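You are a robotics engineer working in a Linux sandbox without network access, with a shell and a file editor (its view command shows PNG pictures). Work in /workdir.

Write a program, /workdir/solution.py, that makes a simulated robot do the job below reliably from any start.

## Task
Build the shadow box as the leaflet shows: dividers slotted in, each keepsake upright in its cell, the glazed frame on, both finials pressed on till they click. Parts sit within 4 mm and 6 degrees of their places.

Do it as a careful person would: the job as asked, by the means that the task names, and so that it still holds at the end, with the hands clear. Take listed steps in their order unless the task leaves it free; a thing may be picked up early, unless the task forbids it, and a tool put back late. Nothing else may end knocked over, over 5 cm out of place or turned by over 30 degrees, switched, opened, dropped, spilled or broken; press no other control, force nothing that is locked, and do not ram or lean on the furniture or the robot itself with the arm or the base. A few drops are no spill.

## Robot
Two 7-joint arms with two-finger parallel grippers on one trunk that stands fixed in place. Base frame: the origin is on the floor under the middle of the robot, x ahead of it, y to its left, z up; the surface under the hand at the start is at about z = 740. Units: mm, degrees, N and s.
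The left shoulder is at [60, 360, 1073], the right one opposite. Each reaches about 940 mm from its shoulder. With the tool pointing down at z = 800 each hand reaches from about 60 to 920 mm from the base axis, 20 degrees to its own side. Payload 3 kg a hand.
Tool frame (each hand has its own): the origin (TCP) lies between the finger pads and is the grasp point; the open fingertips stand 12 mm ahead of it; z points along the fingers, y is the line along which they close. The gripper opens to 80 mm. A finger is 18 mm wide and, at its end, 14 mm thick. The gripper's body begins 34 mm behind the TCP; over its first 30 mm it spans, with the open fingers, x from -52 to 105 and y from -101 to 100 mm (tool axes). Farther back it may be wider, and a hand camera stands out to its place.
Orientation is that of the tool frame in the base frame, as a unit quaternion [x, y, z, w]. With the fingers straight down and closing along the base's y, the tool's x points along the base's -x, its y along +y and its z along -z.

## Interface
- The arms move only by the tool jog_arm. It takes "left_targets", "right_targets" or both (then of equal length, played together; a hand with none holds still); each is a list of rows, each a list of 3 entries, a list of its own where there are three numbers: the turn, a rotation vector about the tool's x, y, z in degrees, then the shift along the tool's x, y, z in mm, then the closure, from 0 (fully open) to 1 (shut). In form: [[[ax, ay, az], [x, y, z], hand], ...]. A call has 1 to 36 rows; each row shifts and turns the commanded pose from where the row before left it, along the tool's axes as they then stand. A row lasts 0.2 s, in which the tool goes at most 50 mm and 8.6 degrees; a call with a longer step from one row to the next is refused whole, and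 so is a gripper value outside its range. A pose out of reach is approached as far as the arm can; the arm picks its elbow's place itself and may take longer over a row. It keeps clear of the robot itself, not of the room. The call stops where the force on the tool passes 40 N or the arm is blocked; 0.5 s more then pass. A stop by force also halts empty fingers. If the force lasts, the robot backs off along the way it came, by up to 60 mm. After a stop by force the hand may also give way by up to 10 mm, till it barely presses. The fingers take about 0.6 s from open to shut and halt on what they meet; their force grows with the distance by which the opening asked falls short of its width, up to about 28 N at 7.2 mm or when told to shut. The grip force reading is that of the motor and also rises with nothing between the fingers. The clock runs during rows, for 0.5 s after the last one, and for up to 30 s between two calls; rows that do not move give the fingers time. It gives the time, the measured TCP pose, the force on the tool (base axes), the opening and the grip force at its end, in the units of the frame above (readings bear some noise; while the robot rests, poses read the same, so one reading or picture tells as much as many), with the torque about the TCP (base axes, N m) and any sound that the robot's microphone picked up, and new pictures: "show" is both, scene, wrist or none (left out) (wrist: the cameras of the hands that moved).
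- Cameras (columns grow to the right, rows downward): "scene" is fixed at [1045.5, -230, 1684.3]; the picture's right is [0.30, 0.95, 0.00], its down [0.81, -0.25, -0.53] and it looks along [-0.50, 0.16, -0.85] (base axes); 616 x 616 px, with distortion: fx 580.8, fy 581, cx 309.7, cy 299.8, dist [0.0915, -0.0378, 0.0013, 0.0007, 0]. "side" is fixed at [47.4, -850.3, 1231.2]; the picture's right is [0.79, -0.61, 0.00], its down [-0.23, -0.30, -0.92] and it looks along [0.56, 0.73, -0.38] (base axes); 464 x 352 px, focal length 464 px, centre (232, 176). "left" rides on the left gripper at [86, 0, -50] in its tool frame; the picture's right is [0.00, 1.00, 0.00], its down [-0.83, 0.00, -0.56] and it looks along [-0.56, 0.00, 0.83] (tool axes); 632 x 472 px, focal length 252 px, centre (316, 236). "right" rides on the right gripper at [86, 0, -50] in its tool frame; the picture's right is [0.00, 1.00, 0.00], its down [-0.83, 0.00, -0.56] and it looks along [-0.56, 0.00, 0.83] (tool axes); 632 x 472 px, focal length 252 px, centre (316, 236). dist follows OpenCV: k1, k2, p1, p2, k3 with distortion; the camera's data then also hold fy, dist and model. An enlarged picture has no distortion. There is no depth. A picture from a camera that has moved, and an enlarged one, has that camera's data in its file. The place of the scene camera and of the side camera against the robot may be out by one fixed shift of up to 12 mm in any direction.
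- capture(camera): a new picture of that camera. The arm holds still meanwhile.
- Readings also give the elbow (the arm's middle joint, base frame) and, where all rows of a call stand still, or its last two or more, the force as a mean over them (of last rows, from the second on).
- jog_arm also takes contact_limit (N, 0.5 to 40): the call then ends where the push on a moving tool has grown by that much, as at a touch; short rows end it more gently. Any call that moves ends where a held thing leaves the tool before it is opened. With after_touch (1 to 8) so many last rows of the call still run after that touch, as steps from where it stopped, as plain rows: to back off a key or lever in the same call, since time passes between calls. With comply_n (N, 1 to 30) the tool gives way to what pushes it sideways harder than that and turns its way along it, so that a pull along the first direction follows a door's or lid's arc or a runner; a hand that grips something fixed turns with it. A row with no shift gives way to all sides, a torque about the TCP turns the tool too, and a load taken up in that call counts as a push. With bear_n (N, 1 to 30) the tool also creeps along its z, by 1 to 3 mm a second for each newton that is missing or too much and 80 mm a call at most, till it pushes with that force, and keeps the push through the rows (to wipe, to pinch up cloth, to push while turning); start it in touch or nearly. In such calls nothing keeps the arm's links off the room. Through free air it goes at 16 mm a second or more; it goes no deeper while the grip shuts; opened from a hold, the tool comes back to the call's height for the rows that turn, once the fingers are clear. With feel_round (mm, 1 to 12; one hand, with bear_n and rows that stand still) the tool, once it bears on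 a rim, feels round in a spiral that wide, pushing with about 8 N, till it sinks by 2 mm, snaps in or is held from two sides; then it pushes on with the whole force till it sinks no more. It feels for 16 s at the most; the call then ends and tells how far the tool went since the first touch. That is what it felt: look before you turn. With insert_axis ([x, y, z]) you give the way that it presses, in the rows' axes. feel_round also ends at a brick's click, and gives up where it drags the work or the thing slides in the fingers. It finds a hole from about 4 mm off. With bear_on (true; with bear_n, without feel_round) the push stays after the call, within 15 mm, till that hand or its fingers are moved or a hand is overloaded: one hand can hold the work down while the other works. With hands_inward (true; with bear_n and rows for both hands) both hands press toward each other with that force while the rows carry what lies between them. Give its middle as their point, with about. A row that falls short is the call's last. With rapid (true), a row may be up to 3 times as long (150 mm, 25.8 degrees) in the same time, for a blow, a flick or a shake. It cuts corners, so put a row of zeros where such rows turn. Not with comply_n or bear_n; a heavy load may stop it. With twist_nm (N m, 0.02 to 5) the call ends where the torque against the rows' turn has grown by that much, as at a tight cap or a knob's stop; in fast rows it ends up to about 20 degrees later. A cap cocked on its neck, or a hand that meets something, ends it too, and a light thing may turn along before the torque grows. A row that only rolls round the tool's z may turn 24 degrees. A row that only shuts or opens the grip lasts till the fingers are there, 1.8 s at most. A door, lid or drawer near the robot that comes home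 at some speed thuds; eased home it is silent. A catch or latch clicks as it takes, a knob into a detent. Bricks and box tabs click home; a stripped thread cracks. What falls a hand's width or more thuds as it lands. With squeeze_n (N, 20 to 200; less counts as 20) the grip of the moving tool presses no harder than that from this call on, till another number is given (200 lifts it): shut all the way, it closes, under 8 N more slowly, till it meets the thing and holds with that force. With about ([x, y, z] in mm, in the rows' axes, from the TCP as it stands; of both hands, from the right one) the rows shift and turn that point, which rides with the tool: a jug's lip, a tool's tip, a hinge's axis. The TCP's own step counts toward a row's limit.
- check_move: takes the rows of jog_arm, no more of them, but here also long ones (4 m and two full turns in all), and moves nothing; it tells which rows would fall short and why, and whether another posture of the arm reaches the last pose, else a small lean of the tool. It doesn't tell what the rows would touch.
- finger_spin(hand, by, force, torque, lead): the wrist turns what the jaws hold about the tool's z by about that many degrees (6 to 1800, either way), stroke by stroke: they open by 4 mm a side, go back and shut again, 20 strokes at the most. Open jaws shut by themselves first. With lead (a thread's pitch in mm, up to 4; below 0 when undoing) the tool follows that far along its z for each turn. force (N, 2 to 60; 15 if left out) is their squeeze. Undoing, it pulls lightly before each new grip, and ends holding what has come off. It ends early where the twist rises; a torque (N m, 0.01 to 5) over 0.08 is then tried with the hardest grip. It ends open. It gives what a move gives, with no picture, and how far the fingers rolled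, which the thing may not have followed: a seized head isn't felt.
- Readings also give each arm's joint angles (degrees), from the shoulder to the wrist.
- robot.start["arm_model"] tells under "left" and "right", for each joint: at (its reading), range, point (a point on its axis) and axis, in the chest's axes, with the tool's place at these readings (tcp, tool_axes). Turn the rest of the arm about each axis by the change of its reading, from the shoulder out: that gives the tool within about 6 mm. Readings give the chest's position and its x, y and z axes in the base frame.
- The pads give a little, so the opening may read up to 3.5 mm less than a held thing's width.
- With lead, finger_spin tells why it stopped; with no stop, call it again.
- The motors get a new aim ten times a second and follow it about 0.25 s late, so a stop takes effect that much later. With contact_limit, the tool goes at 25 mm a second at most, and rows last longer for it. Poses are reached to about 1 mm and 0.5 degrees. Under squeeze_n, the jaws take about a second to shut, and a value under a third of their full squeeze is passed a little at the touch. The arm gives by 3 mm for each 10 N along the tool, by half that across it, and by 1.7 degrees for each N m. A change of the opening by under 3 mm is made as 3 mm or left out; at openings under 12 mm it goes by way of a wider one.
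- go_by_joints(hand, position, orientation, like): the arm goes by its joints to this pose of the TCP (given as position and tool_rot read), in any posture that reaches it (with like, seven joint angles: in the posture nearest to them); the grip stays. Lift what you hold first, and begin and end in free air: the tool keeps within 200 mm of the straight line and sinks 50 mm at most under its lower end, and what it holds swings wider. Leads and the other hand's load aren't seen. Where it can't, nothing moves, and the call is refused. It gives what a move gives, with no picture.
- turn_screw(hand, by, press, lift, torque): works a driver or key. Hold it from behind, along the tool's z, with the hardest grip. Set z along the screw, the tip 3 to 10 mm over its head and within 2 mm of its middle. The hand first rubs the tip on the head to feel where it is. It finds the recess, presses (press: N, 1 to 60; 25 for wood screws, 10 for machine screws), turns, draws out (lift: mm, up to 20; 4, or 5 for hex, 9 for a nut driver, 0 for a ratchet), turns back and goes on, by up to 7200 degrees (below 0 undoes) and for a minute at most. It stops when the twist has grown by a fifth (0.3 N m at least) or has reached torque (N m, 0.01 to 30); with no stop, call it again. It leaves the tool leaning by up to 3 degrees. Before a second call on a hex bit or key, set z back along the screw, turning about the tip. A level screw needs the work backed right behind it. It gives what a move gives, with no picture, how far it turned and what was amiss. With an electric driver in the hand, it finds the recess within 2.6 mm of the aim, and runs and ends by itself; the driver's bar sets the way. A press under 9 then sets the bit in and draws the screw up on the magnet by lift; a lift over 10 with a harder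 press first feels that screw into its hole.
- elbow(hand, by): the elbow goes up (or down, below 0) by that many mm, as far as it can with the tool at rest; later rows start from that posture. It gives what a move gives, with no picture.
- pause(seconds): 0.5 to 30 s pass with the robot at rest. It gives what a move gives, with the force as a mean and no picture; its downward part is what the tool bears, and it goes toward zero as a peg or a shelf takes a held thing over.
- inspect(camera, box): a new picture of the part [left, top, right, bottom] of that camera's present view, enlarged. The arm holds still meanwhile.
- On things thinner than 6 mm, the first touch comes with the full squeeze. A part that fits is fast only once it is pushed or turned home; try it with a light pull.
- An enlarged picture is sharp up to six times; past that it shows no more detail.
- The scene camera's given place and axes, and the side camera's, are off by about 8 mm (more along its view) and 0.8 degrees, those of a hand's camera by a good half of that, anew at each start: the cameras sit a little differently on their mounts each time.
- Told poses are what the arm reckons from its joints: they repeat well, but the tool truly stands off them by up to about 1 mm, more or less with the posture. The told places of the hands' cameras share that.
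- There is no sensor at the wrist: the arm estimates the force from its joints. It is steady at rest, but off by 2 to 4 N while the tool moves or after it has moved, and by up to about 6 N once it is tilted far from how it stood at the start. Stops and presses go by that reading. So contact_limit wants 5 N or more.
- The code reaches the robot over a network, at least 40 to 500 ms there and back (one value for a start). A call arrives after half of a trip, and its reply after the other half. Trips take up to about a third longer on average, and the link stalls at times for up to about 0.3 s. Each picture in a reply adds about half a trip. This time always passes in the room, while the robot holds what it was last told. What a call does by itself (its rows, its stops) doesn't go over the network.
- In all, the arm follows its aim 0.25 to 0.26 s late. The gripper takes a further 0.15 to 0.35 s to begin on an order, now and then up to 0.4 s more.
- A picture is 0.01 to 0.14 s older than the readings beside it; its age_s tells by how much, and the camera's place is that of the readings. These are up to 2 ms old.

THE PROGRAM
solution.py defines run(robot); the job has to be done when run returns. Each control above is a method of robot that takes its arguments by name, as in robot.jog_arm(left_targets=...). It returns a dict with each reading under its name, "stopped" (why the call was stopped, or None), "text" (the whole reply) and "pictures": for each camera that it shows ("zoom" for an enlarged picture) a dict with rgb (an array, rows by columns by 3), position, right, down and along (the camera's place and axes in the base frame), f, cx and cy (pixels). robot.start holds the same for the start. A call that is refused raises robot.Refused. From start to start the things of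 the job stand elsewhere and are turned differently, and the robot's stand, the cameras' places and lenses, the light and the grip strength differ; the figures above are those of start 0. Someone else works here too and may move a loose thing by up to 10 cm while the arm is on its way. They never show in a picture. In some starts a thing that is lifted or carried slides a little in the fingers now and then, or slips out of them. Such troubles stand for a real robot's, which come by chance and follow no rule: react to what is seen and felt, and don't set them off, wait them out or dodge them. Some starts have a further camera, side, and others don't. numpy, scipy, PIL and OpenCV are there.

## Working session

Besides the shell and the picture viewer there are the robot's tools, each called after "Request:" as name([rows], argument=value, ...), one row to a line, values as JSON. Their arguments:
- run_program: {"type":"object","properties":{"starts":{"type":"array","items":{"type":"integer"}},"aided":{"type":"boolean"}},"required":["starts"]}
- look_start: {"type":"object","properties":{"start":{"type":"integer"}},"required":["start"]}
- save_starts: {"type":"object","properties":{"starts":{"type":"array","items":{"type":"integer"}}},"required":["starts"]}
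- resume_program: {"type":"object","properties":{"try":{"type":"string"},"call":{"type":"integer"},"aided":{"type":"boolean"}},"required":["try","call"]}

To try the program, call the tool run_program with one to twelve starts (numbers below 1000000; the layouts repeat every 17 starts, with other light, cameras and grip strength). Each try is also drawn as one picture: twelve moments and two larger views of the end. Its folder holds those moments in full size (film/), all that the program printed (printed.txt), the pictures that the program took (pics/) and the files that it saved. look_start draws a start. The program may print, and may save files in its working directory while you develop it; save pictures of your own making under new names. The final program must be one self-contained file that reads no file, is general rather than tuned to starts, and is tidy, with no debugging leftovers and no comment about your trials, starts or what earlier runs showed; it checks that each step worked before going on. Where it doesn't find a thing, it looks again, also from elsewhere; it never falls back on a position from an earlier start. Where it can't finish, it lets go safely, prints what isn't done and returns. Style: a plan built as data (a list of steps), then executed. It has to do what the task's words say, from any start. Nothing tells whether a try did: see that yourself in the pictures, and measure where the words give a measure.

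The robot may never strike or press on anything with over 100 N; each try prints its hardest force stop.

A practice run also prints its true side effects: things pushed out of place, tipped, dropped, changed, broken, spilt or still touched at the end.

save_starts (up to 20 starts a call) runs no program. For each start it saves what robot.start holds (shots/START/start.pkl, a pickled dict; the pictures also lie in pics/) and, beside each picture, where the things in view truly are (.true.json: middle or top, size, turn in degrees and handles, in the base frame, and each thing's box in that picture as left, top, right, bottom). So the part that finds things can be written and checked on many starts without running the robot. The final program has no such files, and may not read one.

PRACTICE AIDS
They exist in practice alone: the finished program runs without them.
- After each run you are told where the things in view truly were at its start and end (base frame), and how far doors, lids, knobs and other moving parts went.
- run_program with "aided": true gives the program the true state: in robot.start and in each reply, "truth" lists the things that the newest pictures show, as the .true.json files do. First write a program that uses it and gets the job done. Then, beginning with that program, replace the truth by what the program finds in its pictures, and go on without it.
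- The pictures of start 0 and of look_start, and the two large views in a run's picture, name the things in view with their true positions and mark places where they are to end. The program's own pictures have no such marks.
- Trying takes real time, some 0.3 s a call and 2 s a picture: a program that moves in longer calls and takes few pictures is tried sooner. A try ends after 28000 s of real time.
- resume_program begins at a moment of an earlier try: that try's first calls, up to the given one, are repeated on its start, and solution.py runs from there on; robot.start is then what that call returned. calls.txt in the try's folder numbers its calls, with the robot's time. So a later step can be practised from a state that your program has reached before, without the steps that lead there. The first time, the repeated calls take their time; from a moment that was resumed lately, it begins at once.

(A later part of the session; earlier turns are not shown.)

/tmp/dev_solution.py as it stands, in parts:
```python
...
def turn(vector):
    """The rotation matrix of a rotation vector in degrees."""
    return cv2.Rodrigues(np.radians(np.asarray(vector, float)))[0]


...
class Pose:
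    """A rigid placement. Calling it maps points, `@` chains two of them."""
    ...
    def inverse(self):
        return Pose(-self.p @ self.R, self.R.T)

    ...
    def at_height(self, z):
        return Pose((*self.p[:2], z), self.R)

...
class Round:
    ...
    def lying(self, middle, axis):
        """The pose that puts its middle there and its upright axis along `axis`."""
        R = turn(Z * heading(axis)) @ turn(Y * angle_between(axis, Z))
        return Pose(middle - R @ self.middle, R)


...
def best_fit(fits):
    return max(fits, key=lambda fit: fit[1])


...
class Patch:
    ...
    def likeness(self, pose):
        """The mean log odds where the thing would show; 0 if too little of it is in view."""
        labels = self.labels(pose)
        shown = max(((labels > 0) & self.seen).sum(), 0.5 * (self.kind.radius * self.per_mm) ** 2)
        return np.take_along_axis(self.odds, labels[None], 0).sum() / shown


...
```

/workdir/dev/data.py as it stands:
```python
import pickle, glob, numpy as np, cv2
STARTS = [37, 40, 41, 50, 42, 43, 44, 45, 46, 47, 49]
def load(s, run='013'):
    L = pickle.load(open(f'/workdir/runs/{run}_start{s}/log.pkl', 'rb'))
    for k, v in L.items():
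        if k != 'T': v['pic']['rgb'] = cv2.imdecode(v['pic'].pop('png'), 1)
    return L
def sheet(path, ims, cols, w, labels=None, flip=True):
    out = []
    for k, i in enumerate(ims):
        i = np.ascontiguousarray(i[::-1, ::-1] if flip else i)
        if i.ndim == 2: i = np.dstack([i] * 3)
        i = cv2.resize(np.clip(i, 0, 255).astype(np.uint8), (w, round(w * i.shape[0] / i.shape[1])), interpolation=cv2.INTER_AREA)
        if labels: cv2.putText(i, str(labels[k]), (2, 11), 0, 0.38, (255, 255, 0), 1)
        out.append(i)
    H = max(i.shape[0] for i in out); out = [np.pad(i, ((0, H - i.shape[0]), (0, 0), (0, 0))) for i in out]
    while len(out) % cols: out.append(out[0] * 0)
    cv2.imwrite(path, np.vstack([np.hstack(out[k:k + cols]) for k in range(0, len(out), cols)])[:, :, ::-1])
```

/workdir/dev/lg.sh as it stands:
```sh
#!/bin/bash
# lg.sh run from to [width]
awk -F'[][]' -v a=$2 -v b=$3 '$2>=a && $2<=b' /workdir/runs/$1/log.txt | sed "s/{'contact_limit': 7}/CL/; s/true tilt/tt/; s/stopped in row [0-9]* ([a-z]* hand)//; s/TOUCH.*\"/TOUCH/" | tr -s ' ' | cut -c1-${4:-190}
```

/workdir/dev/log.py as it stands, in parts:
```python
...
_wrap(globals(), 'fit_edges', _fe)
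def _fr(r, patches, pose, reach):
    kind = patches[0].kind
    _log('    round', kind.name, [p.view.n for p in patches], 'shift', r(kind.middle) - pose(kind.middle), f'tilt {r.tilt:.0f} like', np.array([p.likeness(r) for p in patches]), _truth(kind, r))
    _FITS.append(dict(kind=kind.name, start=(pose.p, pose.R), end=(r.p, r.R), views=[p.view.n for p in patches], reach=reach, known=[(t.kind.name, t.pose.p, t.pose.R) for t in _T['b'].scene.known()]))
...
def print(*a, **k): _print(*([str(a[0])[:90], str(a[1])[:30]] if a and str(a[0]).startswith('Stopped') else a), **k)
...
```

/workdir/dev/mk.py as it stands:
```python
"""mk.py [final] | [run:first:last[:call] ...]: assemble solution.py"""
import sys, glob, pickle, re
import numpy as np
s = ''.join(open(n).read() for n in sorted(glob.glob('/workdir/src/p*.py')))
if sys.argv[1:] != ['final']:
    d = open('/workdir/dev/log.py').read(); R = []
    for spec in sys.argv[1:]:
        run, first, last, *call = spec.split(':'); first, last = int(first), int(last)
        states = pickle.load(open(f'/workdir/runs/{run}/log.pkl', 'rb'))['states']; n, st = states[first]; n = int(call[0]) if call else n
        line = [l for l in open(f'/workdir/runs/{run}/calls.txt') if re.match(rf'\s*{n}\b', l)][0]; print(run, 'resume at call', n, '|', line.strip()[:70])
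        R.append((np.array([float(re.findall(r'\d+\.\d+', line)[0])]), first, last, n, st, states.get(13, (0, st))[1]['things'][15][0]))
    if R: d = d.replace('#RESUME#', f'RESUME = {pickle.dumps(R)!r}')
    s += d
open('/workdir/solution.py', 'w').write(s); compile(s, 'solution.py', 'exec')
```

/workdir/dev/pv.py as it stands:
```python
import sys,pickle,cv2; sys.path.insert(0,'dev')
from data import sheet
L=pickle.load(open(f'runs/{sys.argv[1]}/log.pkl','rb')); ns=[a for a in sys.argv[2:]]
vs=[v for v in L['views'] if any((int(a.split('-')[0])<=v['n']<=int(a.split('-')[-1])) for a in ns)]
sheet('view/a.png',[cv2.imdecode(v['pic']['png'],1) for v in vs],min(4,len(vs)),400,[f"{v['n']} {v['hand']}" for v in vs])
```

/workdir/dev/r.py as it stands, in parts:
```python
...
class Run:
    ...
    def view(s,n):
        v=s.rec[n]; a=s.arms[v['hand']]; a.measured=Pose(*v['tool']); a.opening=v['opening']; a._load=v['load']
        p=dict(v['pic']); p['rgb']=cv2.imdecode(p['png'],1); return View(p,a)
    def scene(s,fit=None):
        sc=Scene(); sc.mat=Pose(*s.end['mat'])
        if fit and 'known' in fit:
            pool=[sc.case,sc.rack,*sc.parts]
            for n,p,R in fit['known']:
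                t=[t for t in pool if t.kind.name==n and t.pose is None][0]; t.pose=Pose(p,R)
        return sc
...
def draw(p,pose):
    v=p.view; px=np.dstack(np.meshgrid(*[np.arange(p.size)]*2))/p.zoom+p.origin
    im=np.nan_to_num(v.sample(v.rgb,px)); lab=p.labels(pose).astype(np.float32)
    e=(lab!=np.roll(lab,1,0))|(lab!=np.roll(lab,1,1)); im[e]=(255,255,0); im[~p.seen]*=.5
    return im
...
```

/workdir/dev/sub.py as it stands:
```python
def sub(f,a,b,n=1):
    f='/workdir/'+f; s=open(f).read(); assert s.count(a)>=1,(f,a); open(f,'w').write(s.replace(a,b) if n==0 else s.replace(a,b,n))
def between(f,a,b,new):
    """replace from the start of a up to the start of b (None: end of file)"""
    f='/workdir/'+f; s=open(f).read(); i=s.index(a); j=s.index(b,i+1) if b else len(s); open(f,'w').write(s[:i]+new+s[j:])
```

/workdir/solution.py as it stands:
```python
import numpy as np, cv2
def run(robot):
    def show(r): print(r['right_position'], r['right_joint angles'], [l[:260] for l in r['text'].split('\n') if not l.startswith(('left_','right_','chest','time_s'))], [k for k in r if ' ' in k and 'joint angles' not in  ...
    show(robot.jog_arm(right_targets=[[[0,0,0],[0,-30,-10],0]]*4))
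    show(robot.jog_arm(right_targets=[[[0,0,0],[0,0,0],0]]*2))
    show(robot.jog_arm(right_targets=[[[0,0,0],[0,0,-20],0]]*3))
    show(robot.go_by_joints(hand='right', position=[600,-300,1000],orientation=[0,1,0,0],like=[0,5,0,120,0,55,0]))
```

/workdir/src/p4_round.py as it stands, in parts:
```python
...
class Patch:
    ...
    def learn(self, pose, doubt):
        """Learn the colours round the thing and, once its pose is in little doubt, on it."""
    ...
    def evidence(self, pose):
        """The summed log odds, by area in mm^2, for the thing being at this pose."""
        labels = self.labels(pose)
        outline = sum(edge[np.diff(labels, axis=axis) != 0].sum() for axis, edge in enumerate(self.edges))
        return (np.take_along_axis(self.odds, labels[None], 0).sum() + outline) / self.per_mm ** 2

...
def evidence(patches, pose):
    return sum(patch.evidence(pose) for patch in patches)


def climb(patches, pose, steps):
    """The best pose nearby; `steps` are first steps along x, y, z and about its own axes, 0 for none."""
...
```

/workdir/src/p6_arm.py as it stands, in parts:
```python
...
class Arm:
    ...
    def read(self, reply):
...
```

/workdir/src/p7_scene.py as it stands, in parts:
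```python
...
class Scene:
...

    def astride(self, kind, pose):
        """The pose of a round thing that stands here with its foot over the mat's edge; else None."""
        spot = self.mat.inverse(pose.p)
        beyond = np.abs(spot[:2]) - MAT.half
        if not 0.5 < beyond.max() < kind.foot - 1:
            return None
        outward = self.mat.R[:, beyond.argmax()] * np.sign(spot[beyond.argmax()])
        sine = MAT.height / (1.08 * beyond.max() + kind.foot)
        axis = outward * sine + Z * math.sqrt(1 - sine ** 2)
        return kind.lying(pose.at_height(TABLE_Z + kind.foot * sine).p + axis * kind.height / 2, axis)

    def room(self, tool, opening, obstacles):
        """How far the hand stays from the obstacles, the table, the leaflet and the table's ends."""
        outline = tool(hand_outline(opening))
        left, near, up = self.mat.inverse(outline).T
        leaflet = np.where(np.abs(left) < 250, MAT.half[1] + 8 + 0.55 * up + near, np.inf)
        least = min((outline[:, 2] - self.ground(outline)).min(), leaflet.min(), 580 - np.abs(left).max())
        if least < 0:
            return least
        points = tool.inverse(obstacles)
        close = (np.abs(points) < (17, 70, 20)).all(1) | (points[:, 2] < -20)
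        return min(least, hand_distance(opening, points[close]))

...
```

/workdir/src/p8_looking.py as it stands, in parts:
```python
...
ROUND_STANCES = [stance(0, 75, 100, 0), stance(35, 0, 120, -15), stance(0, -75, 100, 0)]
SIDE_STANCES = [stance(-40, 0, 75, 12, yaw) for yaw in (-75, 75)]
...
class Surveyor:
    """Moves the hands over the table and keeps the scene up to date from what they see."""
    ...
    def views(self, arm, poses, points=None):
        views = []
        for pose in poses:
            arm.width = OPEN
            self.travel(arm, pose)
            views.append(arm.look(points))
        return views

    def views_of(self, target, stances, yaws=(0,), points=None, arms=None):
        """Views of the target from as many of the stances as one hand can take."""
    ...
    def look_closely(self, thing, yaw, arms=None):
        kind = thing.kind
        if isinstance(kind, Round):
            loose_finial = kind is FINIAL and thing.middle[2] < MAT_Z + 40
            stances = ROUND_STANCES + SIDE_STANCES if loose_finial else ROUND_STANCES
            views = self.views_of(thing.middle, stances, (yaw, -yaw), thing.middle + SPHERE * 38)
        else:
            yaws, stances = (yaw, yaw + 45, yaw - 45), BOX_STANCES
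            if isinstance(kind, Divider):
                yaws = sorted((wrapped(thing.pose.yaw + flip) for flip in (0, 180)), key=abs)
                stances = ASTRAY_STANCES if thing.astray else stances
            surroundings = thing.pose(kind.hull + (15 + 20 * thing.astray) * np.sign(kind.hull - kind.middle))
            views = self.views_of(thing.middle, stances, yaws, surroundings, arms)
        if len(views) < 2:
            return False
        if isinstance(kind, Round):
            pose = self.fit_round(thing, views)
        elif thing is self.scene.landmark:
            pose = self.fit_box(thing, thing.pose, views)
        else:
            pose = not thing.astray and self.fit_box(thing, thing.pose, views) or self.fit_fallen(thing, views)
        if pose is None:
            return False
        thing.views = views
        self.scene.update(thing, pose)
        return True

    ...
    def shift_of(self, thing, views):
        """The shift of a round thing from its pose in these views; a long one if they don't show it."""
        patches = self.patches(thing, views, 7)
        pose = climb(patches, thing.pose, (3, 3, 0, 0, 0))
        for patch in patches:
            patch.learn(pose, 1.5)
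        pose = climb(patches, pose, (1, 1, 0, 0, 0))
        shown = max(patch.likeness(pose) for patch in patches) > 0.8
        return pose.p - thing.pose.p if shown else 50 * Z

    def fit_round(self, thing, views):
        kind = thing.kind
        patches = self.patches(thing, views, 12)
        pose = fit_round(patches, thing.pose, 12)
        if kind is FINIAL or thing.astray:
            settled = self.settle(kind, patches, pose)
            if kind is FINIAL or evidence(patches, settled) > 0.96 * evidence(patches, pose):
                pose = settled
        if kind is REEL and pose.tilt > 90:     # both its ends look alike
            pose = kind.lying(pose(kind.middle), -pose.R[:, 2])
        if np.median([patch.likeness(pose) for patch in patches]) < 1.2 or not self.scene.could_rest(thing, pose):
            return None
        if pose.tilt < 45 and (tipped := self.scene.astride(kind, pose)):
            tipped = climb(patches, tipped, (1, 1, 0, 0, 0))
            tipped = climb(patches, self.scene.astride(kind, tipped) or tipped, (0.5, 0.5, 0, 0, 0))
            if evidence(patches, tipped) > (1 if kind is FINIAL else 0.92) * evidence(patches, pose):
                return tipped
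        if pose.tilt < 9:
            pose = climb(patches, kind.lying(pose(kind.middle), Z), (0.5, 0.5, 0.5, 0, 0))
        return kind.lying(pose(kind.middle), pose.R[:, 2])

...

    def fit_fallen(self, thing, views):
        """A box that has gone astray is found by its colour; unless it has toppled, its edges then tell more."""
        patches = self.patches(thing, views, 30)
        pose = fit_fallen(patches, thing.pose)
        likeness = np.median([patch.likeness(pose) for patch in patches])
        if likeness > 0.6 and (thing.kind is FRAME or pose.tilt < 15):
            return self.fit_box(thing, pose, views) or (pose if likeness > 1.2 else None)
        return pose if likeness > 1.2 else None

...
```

```bash
cd /workdir && python - <<'E'
import sys; sys.path.insert(0,'dev')
from sub import *
f='src/p7_scene.py'
between(f,'    def astride(self, kind, pose):','    def room(self','''    def astride(self, kind, pose, shift=0):
        """The pose of a round thing that stands here, or so much farther out, over the mat's edge; else None."""
        spot = self.mat.inverse(pose.p)
        beyond = np.abs(spot[:2]) - MAT.half
        if not 0.5 < beyond.max() + shift < kind.foot - 1:
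            return None
        outward = self.mat.R[:, beyond.argmax()] * np.sign(spot[beyond.argmax()])
        sine = MAT.height / (1.08 * (beyond.max() + shift) + kind.foot)
        axis = outward * sine + Z * math.sqrt(1 - sine ** 2)
        foot = pose.at_height(TABLE_Z + kind.foot * sine).p + outward * shift
        return kind.lying(foot + axis * kind.height / 2, axis)

''')
f='src/p4_round.py'
between(f,'def fit_round(','def fit_fallen','''def fit_round(patches, pose, reach, leaning):
    """The pose of a round thing near this one, whichever way up it lies; upright in case of doubt.
    `leaning` gives the poses near a pose in which the ground would make it lean."""
    kind = patches[0].kind

    def merit(guess):
        total = evidence(patches, guess)
        return total - 0.08 * abs(total) * (guess.tilt > 60)

    pose = climb(patches, pose, (reach / 2, reach / 2, 2, 0, 0))
    overturned = [-Z, *(turn(axis * tilt) @ Z for axis in CIRCLE[::3] for tilt in (70, 115))]
    for doubt in (1.5, 0.75):
        middle = pose(kind.middle)
        guesses = sorted((kind.lying(middle, axis) for axis in overturned), key=merit)[-3:]
        guesses += [pose, kind.lying(middle, Z), *sorted(leaning(pose), key=merit)[-2:]]
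        pose = max((climb(patches, guess, (1.5, 1.5, 1.5, 15, 15)) for guess in guesses), key=merit)
        for patch in patches:
            patch.learn(pose, doubt)
    return climb(patches, pose, (0.6, 0.6, 0.6, 4, 4))


''')
f='src/p8_looking.py'
sub(f,'''        patches = self.patches(thing, views, 12)
        pose = fit_round(patches, thing.pose, 12)
''','''
        def leaning(near):
            return filter(None, (self.scene.astride(kind, near, shift) for shift in range(-16, 17, 2)))

        patches = self.patches(thing, views, 12)
        pose = fit_round(patches, thing.pose, 12, leaning)
''')
sub(f,'''            pose = self.fit_round(thing, views)
        elif''','''            pose = self.fit_round(thing, views)
            if pose and pose.tilt > 9 and stances is ROUND_STANCES:
                middle = pose(kind.middle)
                views += self.views_of(middle, SIDE_STANCES, (yaw, -yaw), middle + SPHERE * 38, [views[0].arm])
                pose = self.fit_round(thing, views)
        elif''')
sub('dev/log.py','def _fr(r, patches, pose, reach):','def _fr(r, patches, pose, reach, *a):')
E
cat > /tmp/s9.py <<'E'
exec(open('dev/r.py').read())
R=Run('043_start182'); f=[f for f in R.fits if f['views']==[227,229]][0]
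S=Surveyor.__new__(Surveyor); S.scene=sc=R.scene(f); th=[p for p in sc.parts if p.kind is BOTTLE][0]; th.astray=True
vs=[R.view(n) for n in (227,229)]
p=S.fit_round(th,vs); print(p.p,p.tilt,p.yaw)
E
python /tmp/s9.py; (python dev/t3.py fallen 043_start18{2,6} 042_start17{0,1,2} > /tmp/f1.txt 2>&1 &) ; python dev/t3.py up 043_start18{2,4} | awk '{print $NF}' | sort | uniq -c; cat /tmp/f1.txt
```

```text
[507.4 425.5 745.8] 25.91551930887781 90.12109794277829
```

```bash
cd /workdir && for d in runs/0[34]*; do n=$(grep -c 'round.*ERR' $d/log.txt 2>/dev/null); m=$(grep 'round.*ERR' $d/log.txt 2>/dev/null| grep -v 'true tilt 0 ' | wc -l); [ "$n" -gt 0 ] 2>/dev/null && echo -n "${d#runs/}:$n/$m "; done; cat /tmp/f1.txt
```

```text
031_start150:16/0 032_start150:28/0 033_start150:17/0 034_start150:15/0 035_start155:22/2 035_start158:23/1 035_start159:31/12 035_start160:23/3 035_start161:30/2 035_start166:29/3 035_start169:35/4 042_start170:54/8 042_start171:118/88 042_start172:57/35 042_start173:85/39 042_start175:44/5 042_start177:78/9 042_start178:81/62 042_start180:52/27 170 602 nest tt 31 free 30 -> 26 [0.4 0.5 0.3] 2s ok
170 798 cog tt 178 free 6 -> None None 2s BAD
171 1326 watch  tt 121 free 51 -> 49 [ 4.8  0.5 -6.2] 2s BAD
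171 1450 watch  tt 90 free 79 -> None None 1s BAD
```

```bash
cd /workdir && sleep 20; cat /tmp/f1.txt; python dev/t3.py up 035_start15{5,8,9} 035_start16{0,1,6,9} > /tmp/f2.txt; awk '{print $NF}' /tmp/f2.txt | sort | uniq -c; grep BAD /tmp/f2.txt; grep -v 'tt 0 ' /tmp/f2.txt
```

```text
170 602 nest tt 31 free 30 -> 26 [0.4 0.5 0.3] 2s ok
170 798 cog tt 178 free 6 -> None None 2s BAD
171 1326 watch  tt 121 free 51 -> 49 [ 4.8  0.5 -6.2] 2s BAD
171 1450 watch  tt 90 free 79 -> None None 1s BAD
171 1917 rose tt 180 free 176 -> 174 [-0.3 -0.3 -1.8] 2s ok
171 1963 rose tt 180 free 175 -> 175 [ 0.3 -0.2 -2.1] 2s ok
171 2018 rose tt 180 free 174 -> 175 [-0.4 -0.8 -2.1] 2s ok
171 2047 rose tt 180 free 175 -> 176 [-0.3 -0.8 -1.9] 2s ok
171 2330 toadst tt 180 free 179 -> 180 [ 1.  -0.3  0. ] 2s ok
172 491 thimbl tt 96 free 15 -> 95 [ 0.4  0.6 -0.6] 1s ok
172 521 thimbl tt 96 free 19 -> 95 [ 0.6  0.7 -0.6] 1s ok
172 558 thimbl tt 96 free 100 -> 95 [-0.2  0.4 -0.6] 1s ok
172 589 thimbl tt 96 free 98 -> 95 [ 0.5  0.5 -0.6] 1s ok
172 833 nest tt 139 free 42 -> 41 [5.7 1.9 5.8] 2s BAD
    127 ok
155 424 rose tt 26 free 28 -> 24 [ 1.2 -0.2  0.3] 2s ok
155 512 nest tt 23 free 23 -> 21 [ 1.4 -0.1  0.5] 2s ok
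159 325 watch  tt 19 free 16 -> 18 [-1.1 -0.9  0.7] 1s ok
160 294 watch  tt 25 free 24 -> 22 [ 0.1 -0.1 -0.1] 2s ok
160 337 cotton tt 18 free 17 -> 17 [0.2 0.1 0.1] 2s ok
161 328 cotton tt 28 free 152 -> 30 [ 0.3 -0.5 -0.2] 2s ok
161 591 cog tt 14 free 9 -> 14 [-0.1  0.1  0.1] 2s ok
166 330 cotton tt 28 free 28 -> 27 [ 1.3  0.1 -0.5] 2s ok
166 420 rose tt 26 free 30 -> 24 [ 0.6 -0.6  0.3] 2s ok
166 579 nest tt 22 free 21 -> 19 [0.8 0.1 0.3] 2s ok
169 239 ink bo tt 26 free 5 -> 25 [-0.2  0.8  0.9] 2s ok
169 652 cog tt 22 free 19 -> 23 [-0.4  0.6  0.4] 2s ok
```

```bash
cd /workdir && grep STEP runs/043_start185/log.txt; grep STEP runs/043_start183/log.txt | tail -3; python dev/mk.py 043_start185:2:3 043_start183:14:15
```

```text
[64] STEP 0 slot in the long divider at (0, 29)
[104] STEP 1 slot in the long divider at (0, -29)
[142] STEP 2 slot in the short divider at (33, 0)
[187] STEP 3 slot in the short divider at (-33, 0)
[595] STEP 12 stand in the cog at (-66, -58)
[645] STEP 13 lay on the glazed frame at (0, 0)
[688] STEP 14 press on the finial at (103, 0)
043_start185 resume at call 142 | 142 244.4 s inspect
043_start183 resume at call 688 | 688 1323.6 s inspect
```

Request:
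resume_program(try="043_start185", call=142)

```text
start 185: the program ran to its end; ended at 421 s after 90 calls; force stops 0; side effects: none; picture: runs/047_start185/film.png
truly, at the start (base frame, mm): shadow box case middle [750.0, -50.0, 774.0], turned -90.0 degrees; long teal divider middle [744.0, 220.0, 766.0], turned -90.0 degrees; short yellow divider middle [812.0, 220.0, 766.0], turned -90.0 degrees; long teal divider middle [778.0, 220.0, 766.0], turned -90.0 degrees; short yellow divider middle [846.0, 220.0, 766.0], turned -90.0 degrees; red cotton reel middle [595.0, 133.0, 760.0], turned -78.0 degrees; white watch face middle [594.0, 308.0, 753.0], turned -47.0 degrees; tiny green ink bottle middle [522.0, 113.0, 756.0], turned 82.0 degrees; orange toadstool middle [580.0, 248.0, 761.0], turned -15.0 degrees; pink cast rose middle [605.0, 80.0, 757.0], turned -5.0 degrees; blue thimble middle [630.0, 249.0, 759.0], turned -50.0 degrees; gold cog middle [565.0, 4.0, 754.0], turned 45.0 degrees; purple china knob middle [522.0, -300.0, 755.0], turned -83.0 degrees; small brown nest middle [677.0, 302.0, 760.0], turned -86.0 degrees; glazed gold frame middle [741.0, -386.0, 754.0], turned -102.0 degrees; black finial middle [751.0, -186.0, 756.0], turned -179.0 degrees
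truly, at the end (base frame, mm): shadow box case middle [751.0, -49.0, 774.0], turned -90.0 degrees; long teal divider middle [713.0, -50.0, 767.0], turned -90.0 degrees; short yellow divider middle [742.0, -83.0, 767.0], turned 0.0 degrees; long teal divider middle [771.0, -49.0, 767.0], turned -90.0 degrees; short yellow divider middle [742.0, -17.0, 767.0], turned 0.0 degrees; red cotton reel middle [595.0, 133.0, 760.0], turned -78.0 degrees; white watch face middle [594.0, 308.0, 753.0], turned -47.0 degrees; tiny green ink bottle middle [522.0, 113.0, 756.0], turned 82.0 degrees; orange toadstool middle [580.0, 248.0, 761.0], turned -15.0 degrees; pink cast rose middle [605.0, 80.0, 757.0], turned -5.0 degrees; blue thimble middle [630.0, 249.0, 759.0], turned -50.0 degrees; gold cog middle [565.0, 4.0, 754.0], turned 45.0 degrees; purple china knob middle [522.0, -300.0, 755.0], turned -83.0 degrees; small brown nest middle [677.0, 302.0, 760.0], turned -86.0 degrees; glazed gold frame middle [741.0, -386.0, 754.0], turned -102.0 degrees; black finial middle [751.0, -186.0, 756.0], turned -179.0 degrees
215s cpu 5s n 229
```

Request:
resume_program(try="043_start183", call=688)

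```text
start 183: the program ran to its end; ended at 1770 s after 233 calls; force stops 0; side effects: none; picture: runs/048_start183/film.png
truly, at the start (base frame, mm): shadow box case middle [699.0, 0.0, 774.0], turned -90.0 degrees; long teal divider middle [694.0, 270.0, 766.0], turned -90.0 degrees; short yellow divider middle [762.0, 270.0, 766.0], turned -90.0 degrees; long teal divider middle [728.0, 270.0, 766.0], turned -90.0 degrees; short yellow divider middle [796.0, 270.0, 766.0], turned -90.0 degrees; red cotton reel middle [476.0, -135.0, 758.0], turned 108.0 degrees; white watch face middle [616.0, 162.0, 753.0], turned 162.0 degrees; tiny green ink bottle middle [577.0, 325.0, 760.0], turned -152.0 degrees; orange toadstool middle [638.0, 351.0, 761.0], turned 25.0 degrees; pink cast rose middle [476.0, -227.0, 753.0], turned 171.0 degrees; blue thimble middle [731.0, 412.0, 759.0], turned -4.0 degrees; gold cog middle [630.0, 244.0, 754.0], turned -176.0 degrees; purple china knob middle [640.0, -215.0, 759.0], turned -176.0 degrees; small brown nest middle [473.0, 111.0, 756.0], turned -85.0 degrees; glazed gold frame middle [717.0, -370.0, 754.0], turned 14.0 degrees; black finial middle [471.0, -46.0, 748.0], turned -2.0 degrees
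truly, at the end (base frame, mm): shadow box case middle [697.0, -3.0, 774.0], turned -91.0 degrees; long teal divider middle [659.0, -2.0, 767.0], turned -91.0 degrees; short yellow divider middle [688.0, -36.0, 767.0], turned -1.0 degrees; long teal divider middle [717.0, -3.0, 767.0], turned -91.0 degrees; short yellow divider middle [689.0, 30.0, 767.0], turned -1.0 degrees; red cotton reel middle [748.0, 63.0, 766.0], turned 106.0 degrees; white watch face middle [745.0, -4.0, 759.0], turned 161.0 degrees; tiny green ink bottle middle [744.0, -70.0, 766.0], turned -154.0 degrees; orange toadstool middle [688.0, 64.0, 767.0], turned 59.0 degrees; pink cast rose middle [688.0, -3.0, 763.0], turned 172.0 degrees; blue thimble middle [686.0, -68.0, 765.0], turned 30.0 degrees; gold cog middle [630.0, 64.0, 760.0], turned -177.0 degrees; purple china knob middle [628.0, -2.0, 765.0], turned -140.0 degrees; small brown nest middle [628.0, -68.0, 766.0], turned -86.0 degrees; glazed gold frame middle [687.0, -2.0, 788.0], turned 89.0 degrees; black finial middle [689.0, 101.0, 803.0], turned 0.0 degrees
453s cpu 31s n 918 761:finial has been moved; 791:finial has been moved; 821:finial has been moved; 849:finial has been moved
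```

```bash
cd /workdir && dev/lg.sh 048_start183 688 920 200 | grep -v -E 'edges|align|check' | head -70; python dev/pv.py 048_start183 761 791
```

```text
[688] STEP 14 press on the finial at (103, 0)
[697] round finial [691, 693, 695, 697] shift [-1.8 -0.4 0.5] tilt 4 like [2.2 2.2 2.4 2.3] 
[697] settle 4 [ 476.9 -186.6 740. ] yaw 0.0 tilt 0.0 up ratio 0.973
[697] examined finial [ 476.9 -186.5 740.4] yaw 0.0 tilt 0.0 
[697] misplacement [223. 54.1]
[706] transfer left cost 27.2 open 29 drop 0 grip [-4.8 0. 16.8] pick [ 472.1 -186.5 757.2] [ 0. -32. 0. 0.] put [ 680. -105.6 811.3] [ -0.4 -32. 0. -0.8]
[709] shift_of finial [0.4 0.4]
[710] jog left CL [471.6, -186.1, 757.9] F [0.1, -0.7, 0.0] w 29.4 []
[712] picked w 13.2 short [-0.5 0. 0.4]
[719] jog left CL [680.0, -105.8, 812.4] F [0.0, 2.1, 2.1] w 13.2 []
[726] examined glazed frame [686.4 -2.3 782. ] yaw -91.1 tilt 0.0 
[733] round finial [729, 731, 733] shift [ 0. -0.1 0.3] tilt 3 like [2.3 2.1 1.9] 
[733] settle 3 [ 685.4 -106. 795.4] yaw 0.0 tilt 0.0 up ratio 0.988
[733] examined finial [ 685.3 -106. 795.5] yaw 0.0 tilt 0.0 
[733] misplacement [1. 1.]
[738] jog right {'contact_limit': 5} [685.0, -104.8, 824.9] F [-0.4, -0.9, 0.2] w 0.0 [": TOUCH]
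[739] jog right {'bear_n': 20} [685.9, -104.7, 823.3] F [-4.0, -0.5, 20.3] w 0.0 ['heard: snap']
[740] STEP 15 press on the finial at (-103, 0)
[749] round finial [743, 745, 747, 749] shift [ 0.2 -0.1 0.1] tilt 8 like [2.4 2.2 2.4 2.5] 
[749] settle 4 [470.7 -46.3 740. ] yaw 0.0 tilt 0.0 up ratio 0.98
[749] examined finial [470.7 -46.3 740. ] yaw 0.0 tilt 0.0 
[749] misplacement [262.6 54.5]
[755] transfer right cost 2.9 open 29 drop 0 grip [ 0. 0. 15.5] pick [470.7 -46.3 755.5] [0. 0. 0. 0.] put [688.3 100.6 810. ] [-0. -0. 0. -1.1]
[761] shift_of finial [ 7.4 -0.9]
[761] SETBACK the finial has been moved
[768] examined glazed frame [685.9 -2.2 782. ] yaw -90.8 tilt 0.0 
[779] round finial [771, 773, 775, 777, 779] shift [-0.1 -0.2 0.6] tilt 4 like [2.4 2.2 2.3 2.3 2.5] 
[779] settle 5 [470.8 -46.2 740. ] yaw 0.0 tilt 0.0 up ratio 0.971
[779] examined finial [470.7 -46.3 740.3] yaw 0.0 tilt 0.0 
[779] misplacement [261.9 54.2]
[782] elbow {'hand': 'right', 'by': 250} [276.9, -378.1, 1316.9] [234.0, -294.0, 1340.9] ['right hand out of reach, approached as far as the arm can: row 1']
[786] transfer right cost 2.7 open 29 drop 0 grip [ 0. 0. 15.5] pick [470.7 -46.3 755.8] [0. 0. 0. 0.] put [687.4 100.7 810. ] [ 0. -0. 0. -0.8]
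[791] shift_of finial [ 6.9 -0.9]
[791] SETBACK the finial has been moved
[798] examined glazed frame [685.9 -2.1 782. ] yaw -90.8 tilt 0.0 
[809] round finial [801, 803, 805, 807, 809] shift [-0.1 -0.1 -0. ] tilt 5 like [2.3 2.3 2.3 2.5 2.1] 
[809] settle 5 [470.6 -46. 740. ] yaw 0.0 tilt 0.0 up ratio 0.96
[809] examined finial [470.6 -46.1 740.3] yaw 0.0 tilt 0.0 
[809] misplacement [261.8 54.2]
[815] transfer right cost 2.7 open 29 drop 0 grip [ 0. 0. 15.5] pick [470.6 -46.1 755.8] [0. 0. 0. 0.] put [687.4 100.9 810. ] [ 0. -0. 0. -0.8]
[821] shift_of finial [ 7.2 -1. ]
[821] SETBACK the finial has been moved
[828] examined glazed frame [686. -2.1 782. ] yaw -90.8 tilt 0.0 
[837] round finial [831, 833, 835, 837] shift [ 0.2 -0.3 -0.3] tilt 4 like [2.4 2.1 2.4 2.4] 
[837] settle 4 [470.8 -46.4 740. ] yaw 0.0 tilt 0.0 up ratio 0.976
[837] examined finial [470.8 -46.4 740. ] yaw 0.0 tilt 0.0 
[837] misplacement [262. 54.5]
[843] transfer right cost 2.9 open 29 drop 0 grip [ 0. 0. 15.5] pick [470.8 -46.4 755.5] [0. 0. 0. 0.] put [687.5 100.9 810. ] [ 0. -0. 0. -0.8]
[849] shift_of finial [ 7.5 -0.8]
[849] SETBACK the finial has been moved
[856] examined glazed frame [686. -2.2 782. ] yaw -90.8 tilt 0.0 
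[867] round finial [859, 861, 863, 865, 867] shift [-0.1 0.1 0.1] tilt 5 like [2.4 2.2 2.4 2.5 2.6] 
[867] settle 5 [470.9 -46.2 740. ] yaw 0.0 tilt 0.0 up ratio 0.97
[867] examined finial [471. -46.3 740. ] yaw 0.0 tilt 0.0 
[867] misplacement [261.7 54.5]
[873] transfer right cost 2.9 open 29 drop 0 grip [ 0. 0. 15.5] pick [471. -46.3 755.5] [0. 0. 0. 0.] put [687.5 100.8 810. ] [ 0. -0. 0. -0.8]
[879] shift_of finial [ 0.4 -0.2]
[880] jog right CL [471.0, -46.1, 755.4] F [1.5, -1.7, 0.5] w 29.4 []
[882] picked w 13.8 short [ 0. 0. -0.]
[889] jog right CL [688.3, 100.6, 810.8] F [4.2, 0.7, 2.1] w 13.8 []
[896] examined glazed frame [685.9 -2.3 782. ] yaw -90.8 tilt 0.0 
[903] round finial [899, 901, 903] shift [ 0.7 -0.6 0.6] tilt 7 like [1.8 2. 2.4] 
[903] settle 3 [688.9 100.3 796.1] yaw 0.0 tilt 0.0 up ratio 0.979
[903] examined finial [688.8 100.3 796.1] yaw 0.0 tilt 0.0 
[903] misplacement [1.5 1.6]
[912] jog left {'contact_limit': 5} [688.1, 101.1, 824.9] F [0.5, 0.6, 0.2] w 0.0 [": TOUCH]
[913] jog left {'bear_n': 20} [688.8, 100.6, 823.4] F [-5.4, 4.7, 19.5] w 0.0 ['heard: snap']
```

View /workdir/view/a.png

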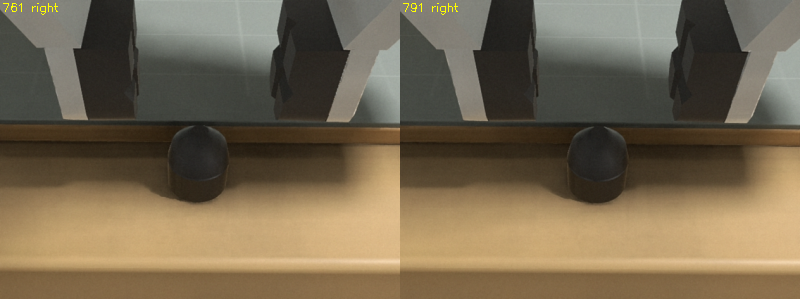

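```bash
cd /workdir && cat > /tmp/s10.py <<'E'
exec(open('dev/r.py').read())
R=Run('048_start183'); f=[f for f in R.fits if f['views']==[743,745,747,749]][0]
S=Surveyor.__new__(Surveyor); S.scene=sc=R.scene(f); th=[p for p in sc.parts if p.kind is FINIAL and p.pose and p.pose.p[2]<760][0]
th.pose=Pose((470.7,-46.3,740)); ims=[]
for n in (761,791,879):
    vs=[R.view(n)]
    for steps in ((3,3,0,0,0),None):
        ps=S.patches(th,vs,7); e0=evidence(ps,th.pose)
        pose=climb(ps,th.pose,steps) if steps else th.pose
        e1=evidence(ps,pose)
        if steps: ims.append(np.dstack([128+40*ps[0].odds[1]]*3))
        for p in ps: p.learn(pose,1.5)
        pose=climb(ps,pose,(1,1,0,0,0)); print(n,round(e0),round(e1),pose.p-th.pose.p,round(evidence(ps,pose)),round(ps[0].likeness(pose),2)); ims.append(draw(ps[0],pose))
sheet('view/a.png',ims,6,220,['']*len(ims))
E
python /tmp/s10.py
```

```text
761 316 393 [ 7.4 -0.9  0. ] 493 1.77
761 316 316 [ 0.6 -0.5  0. ] 686 2.33
791 318 384 [ 7.2 -0.8  0. ] 487 1.73
791 318 318 [ 0.4 -0.5  0. ] 690 2.32
879 321 375 [ 7.6 -1.   0. ] 491 1.76
879 321 321 [ 0.8 -0.3  0. ] 690 2.3
```

View /workdir/view/a.png

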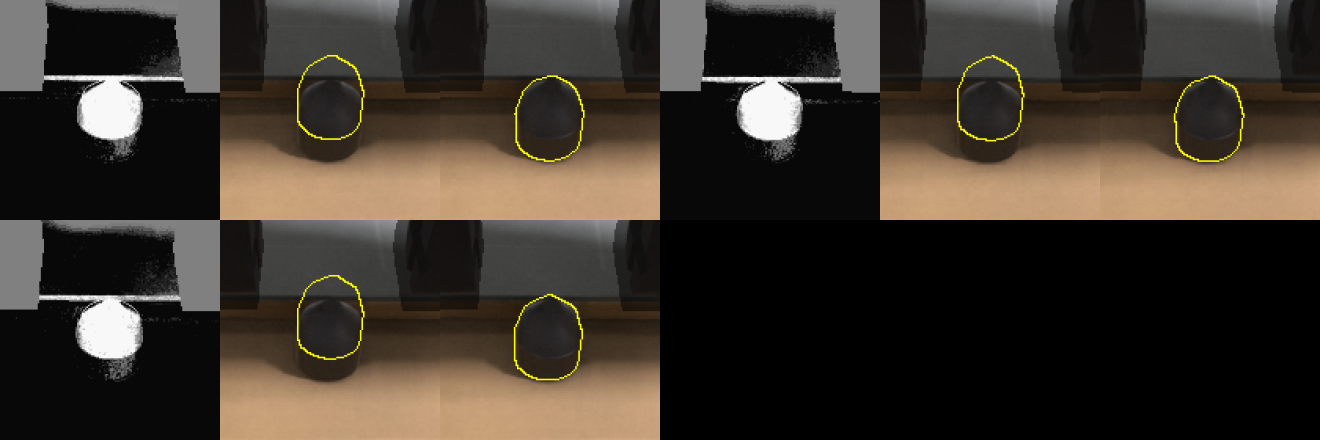

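```bash
cd /workdir && python - <<'E'
import sys; sys.path.insert(0,'dev')
from sub import *
f='src/p8_looking.py'
between(f,'        patches = self.patches(thing, views, 7)','    def fit_round(self','''        patches, fits = self.patches(thing, views, 7), []
        for guess in (climb(patches, thing.pose, (3, 3, 0, 0, 0)), thing.pose):
            for patch in patches:
                patch.learn(guess, 1.5)
            pose = climb(patches, guess, (1, 1, 0, 0, 0))
            if max(patch.likeness(pose) for patch in patches) < 0.8:
                break
            fits.append((pose.p - thing.pose.p, evidence(patches, pose)))
        return best_fit(fits)[0] if fits else 50 * Z

''')
E
python dev/mk.py
```

```text
(no output)
```

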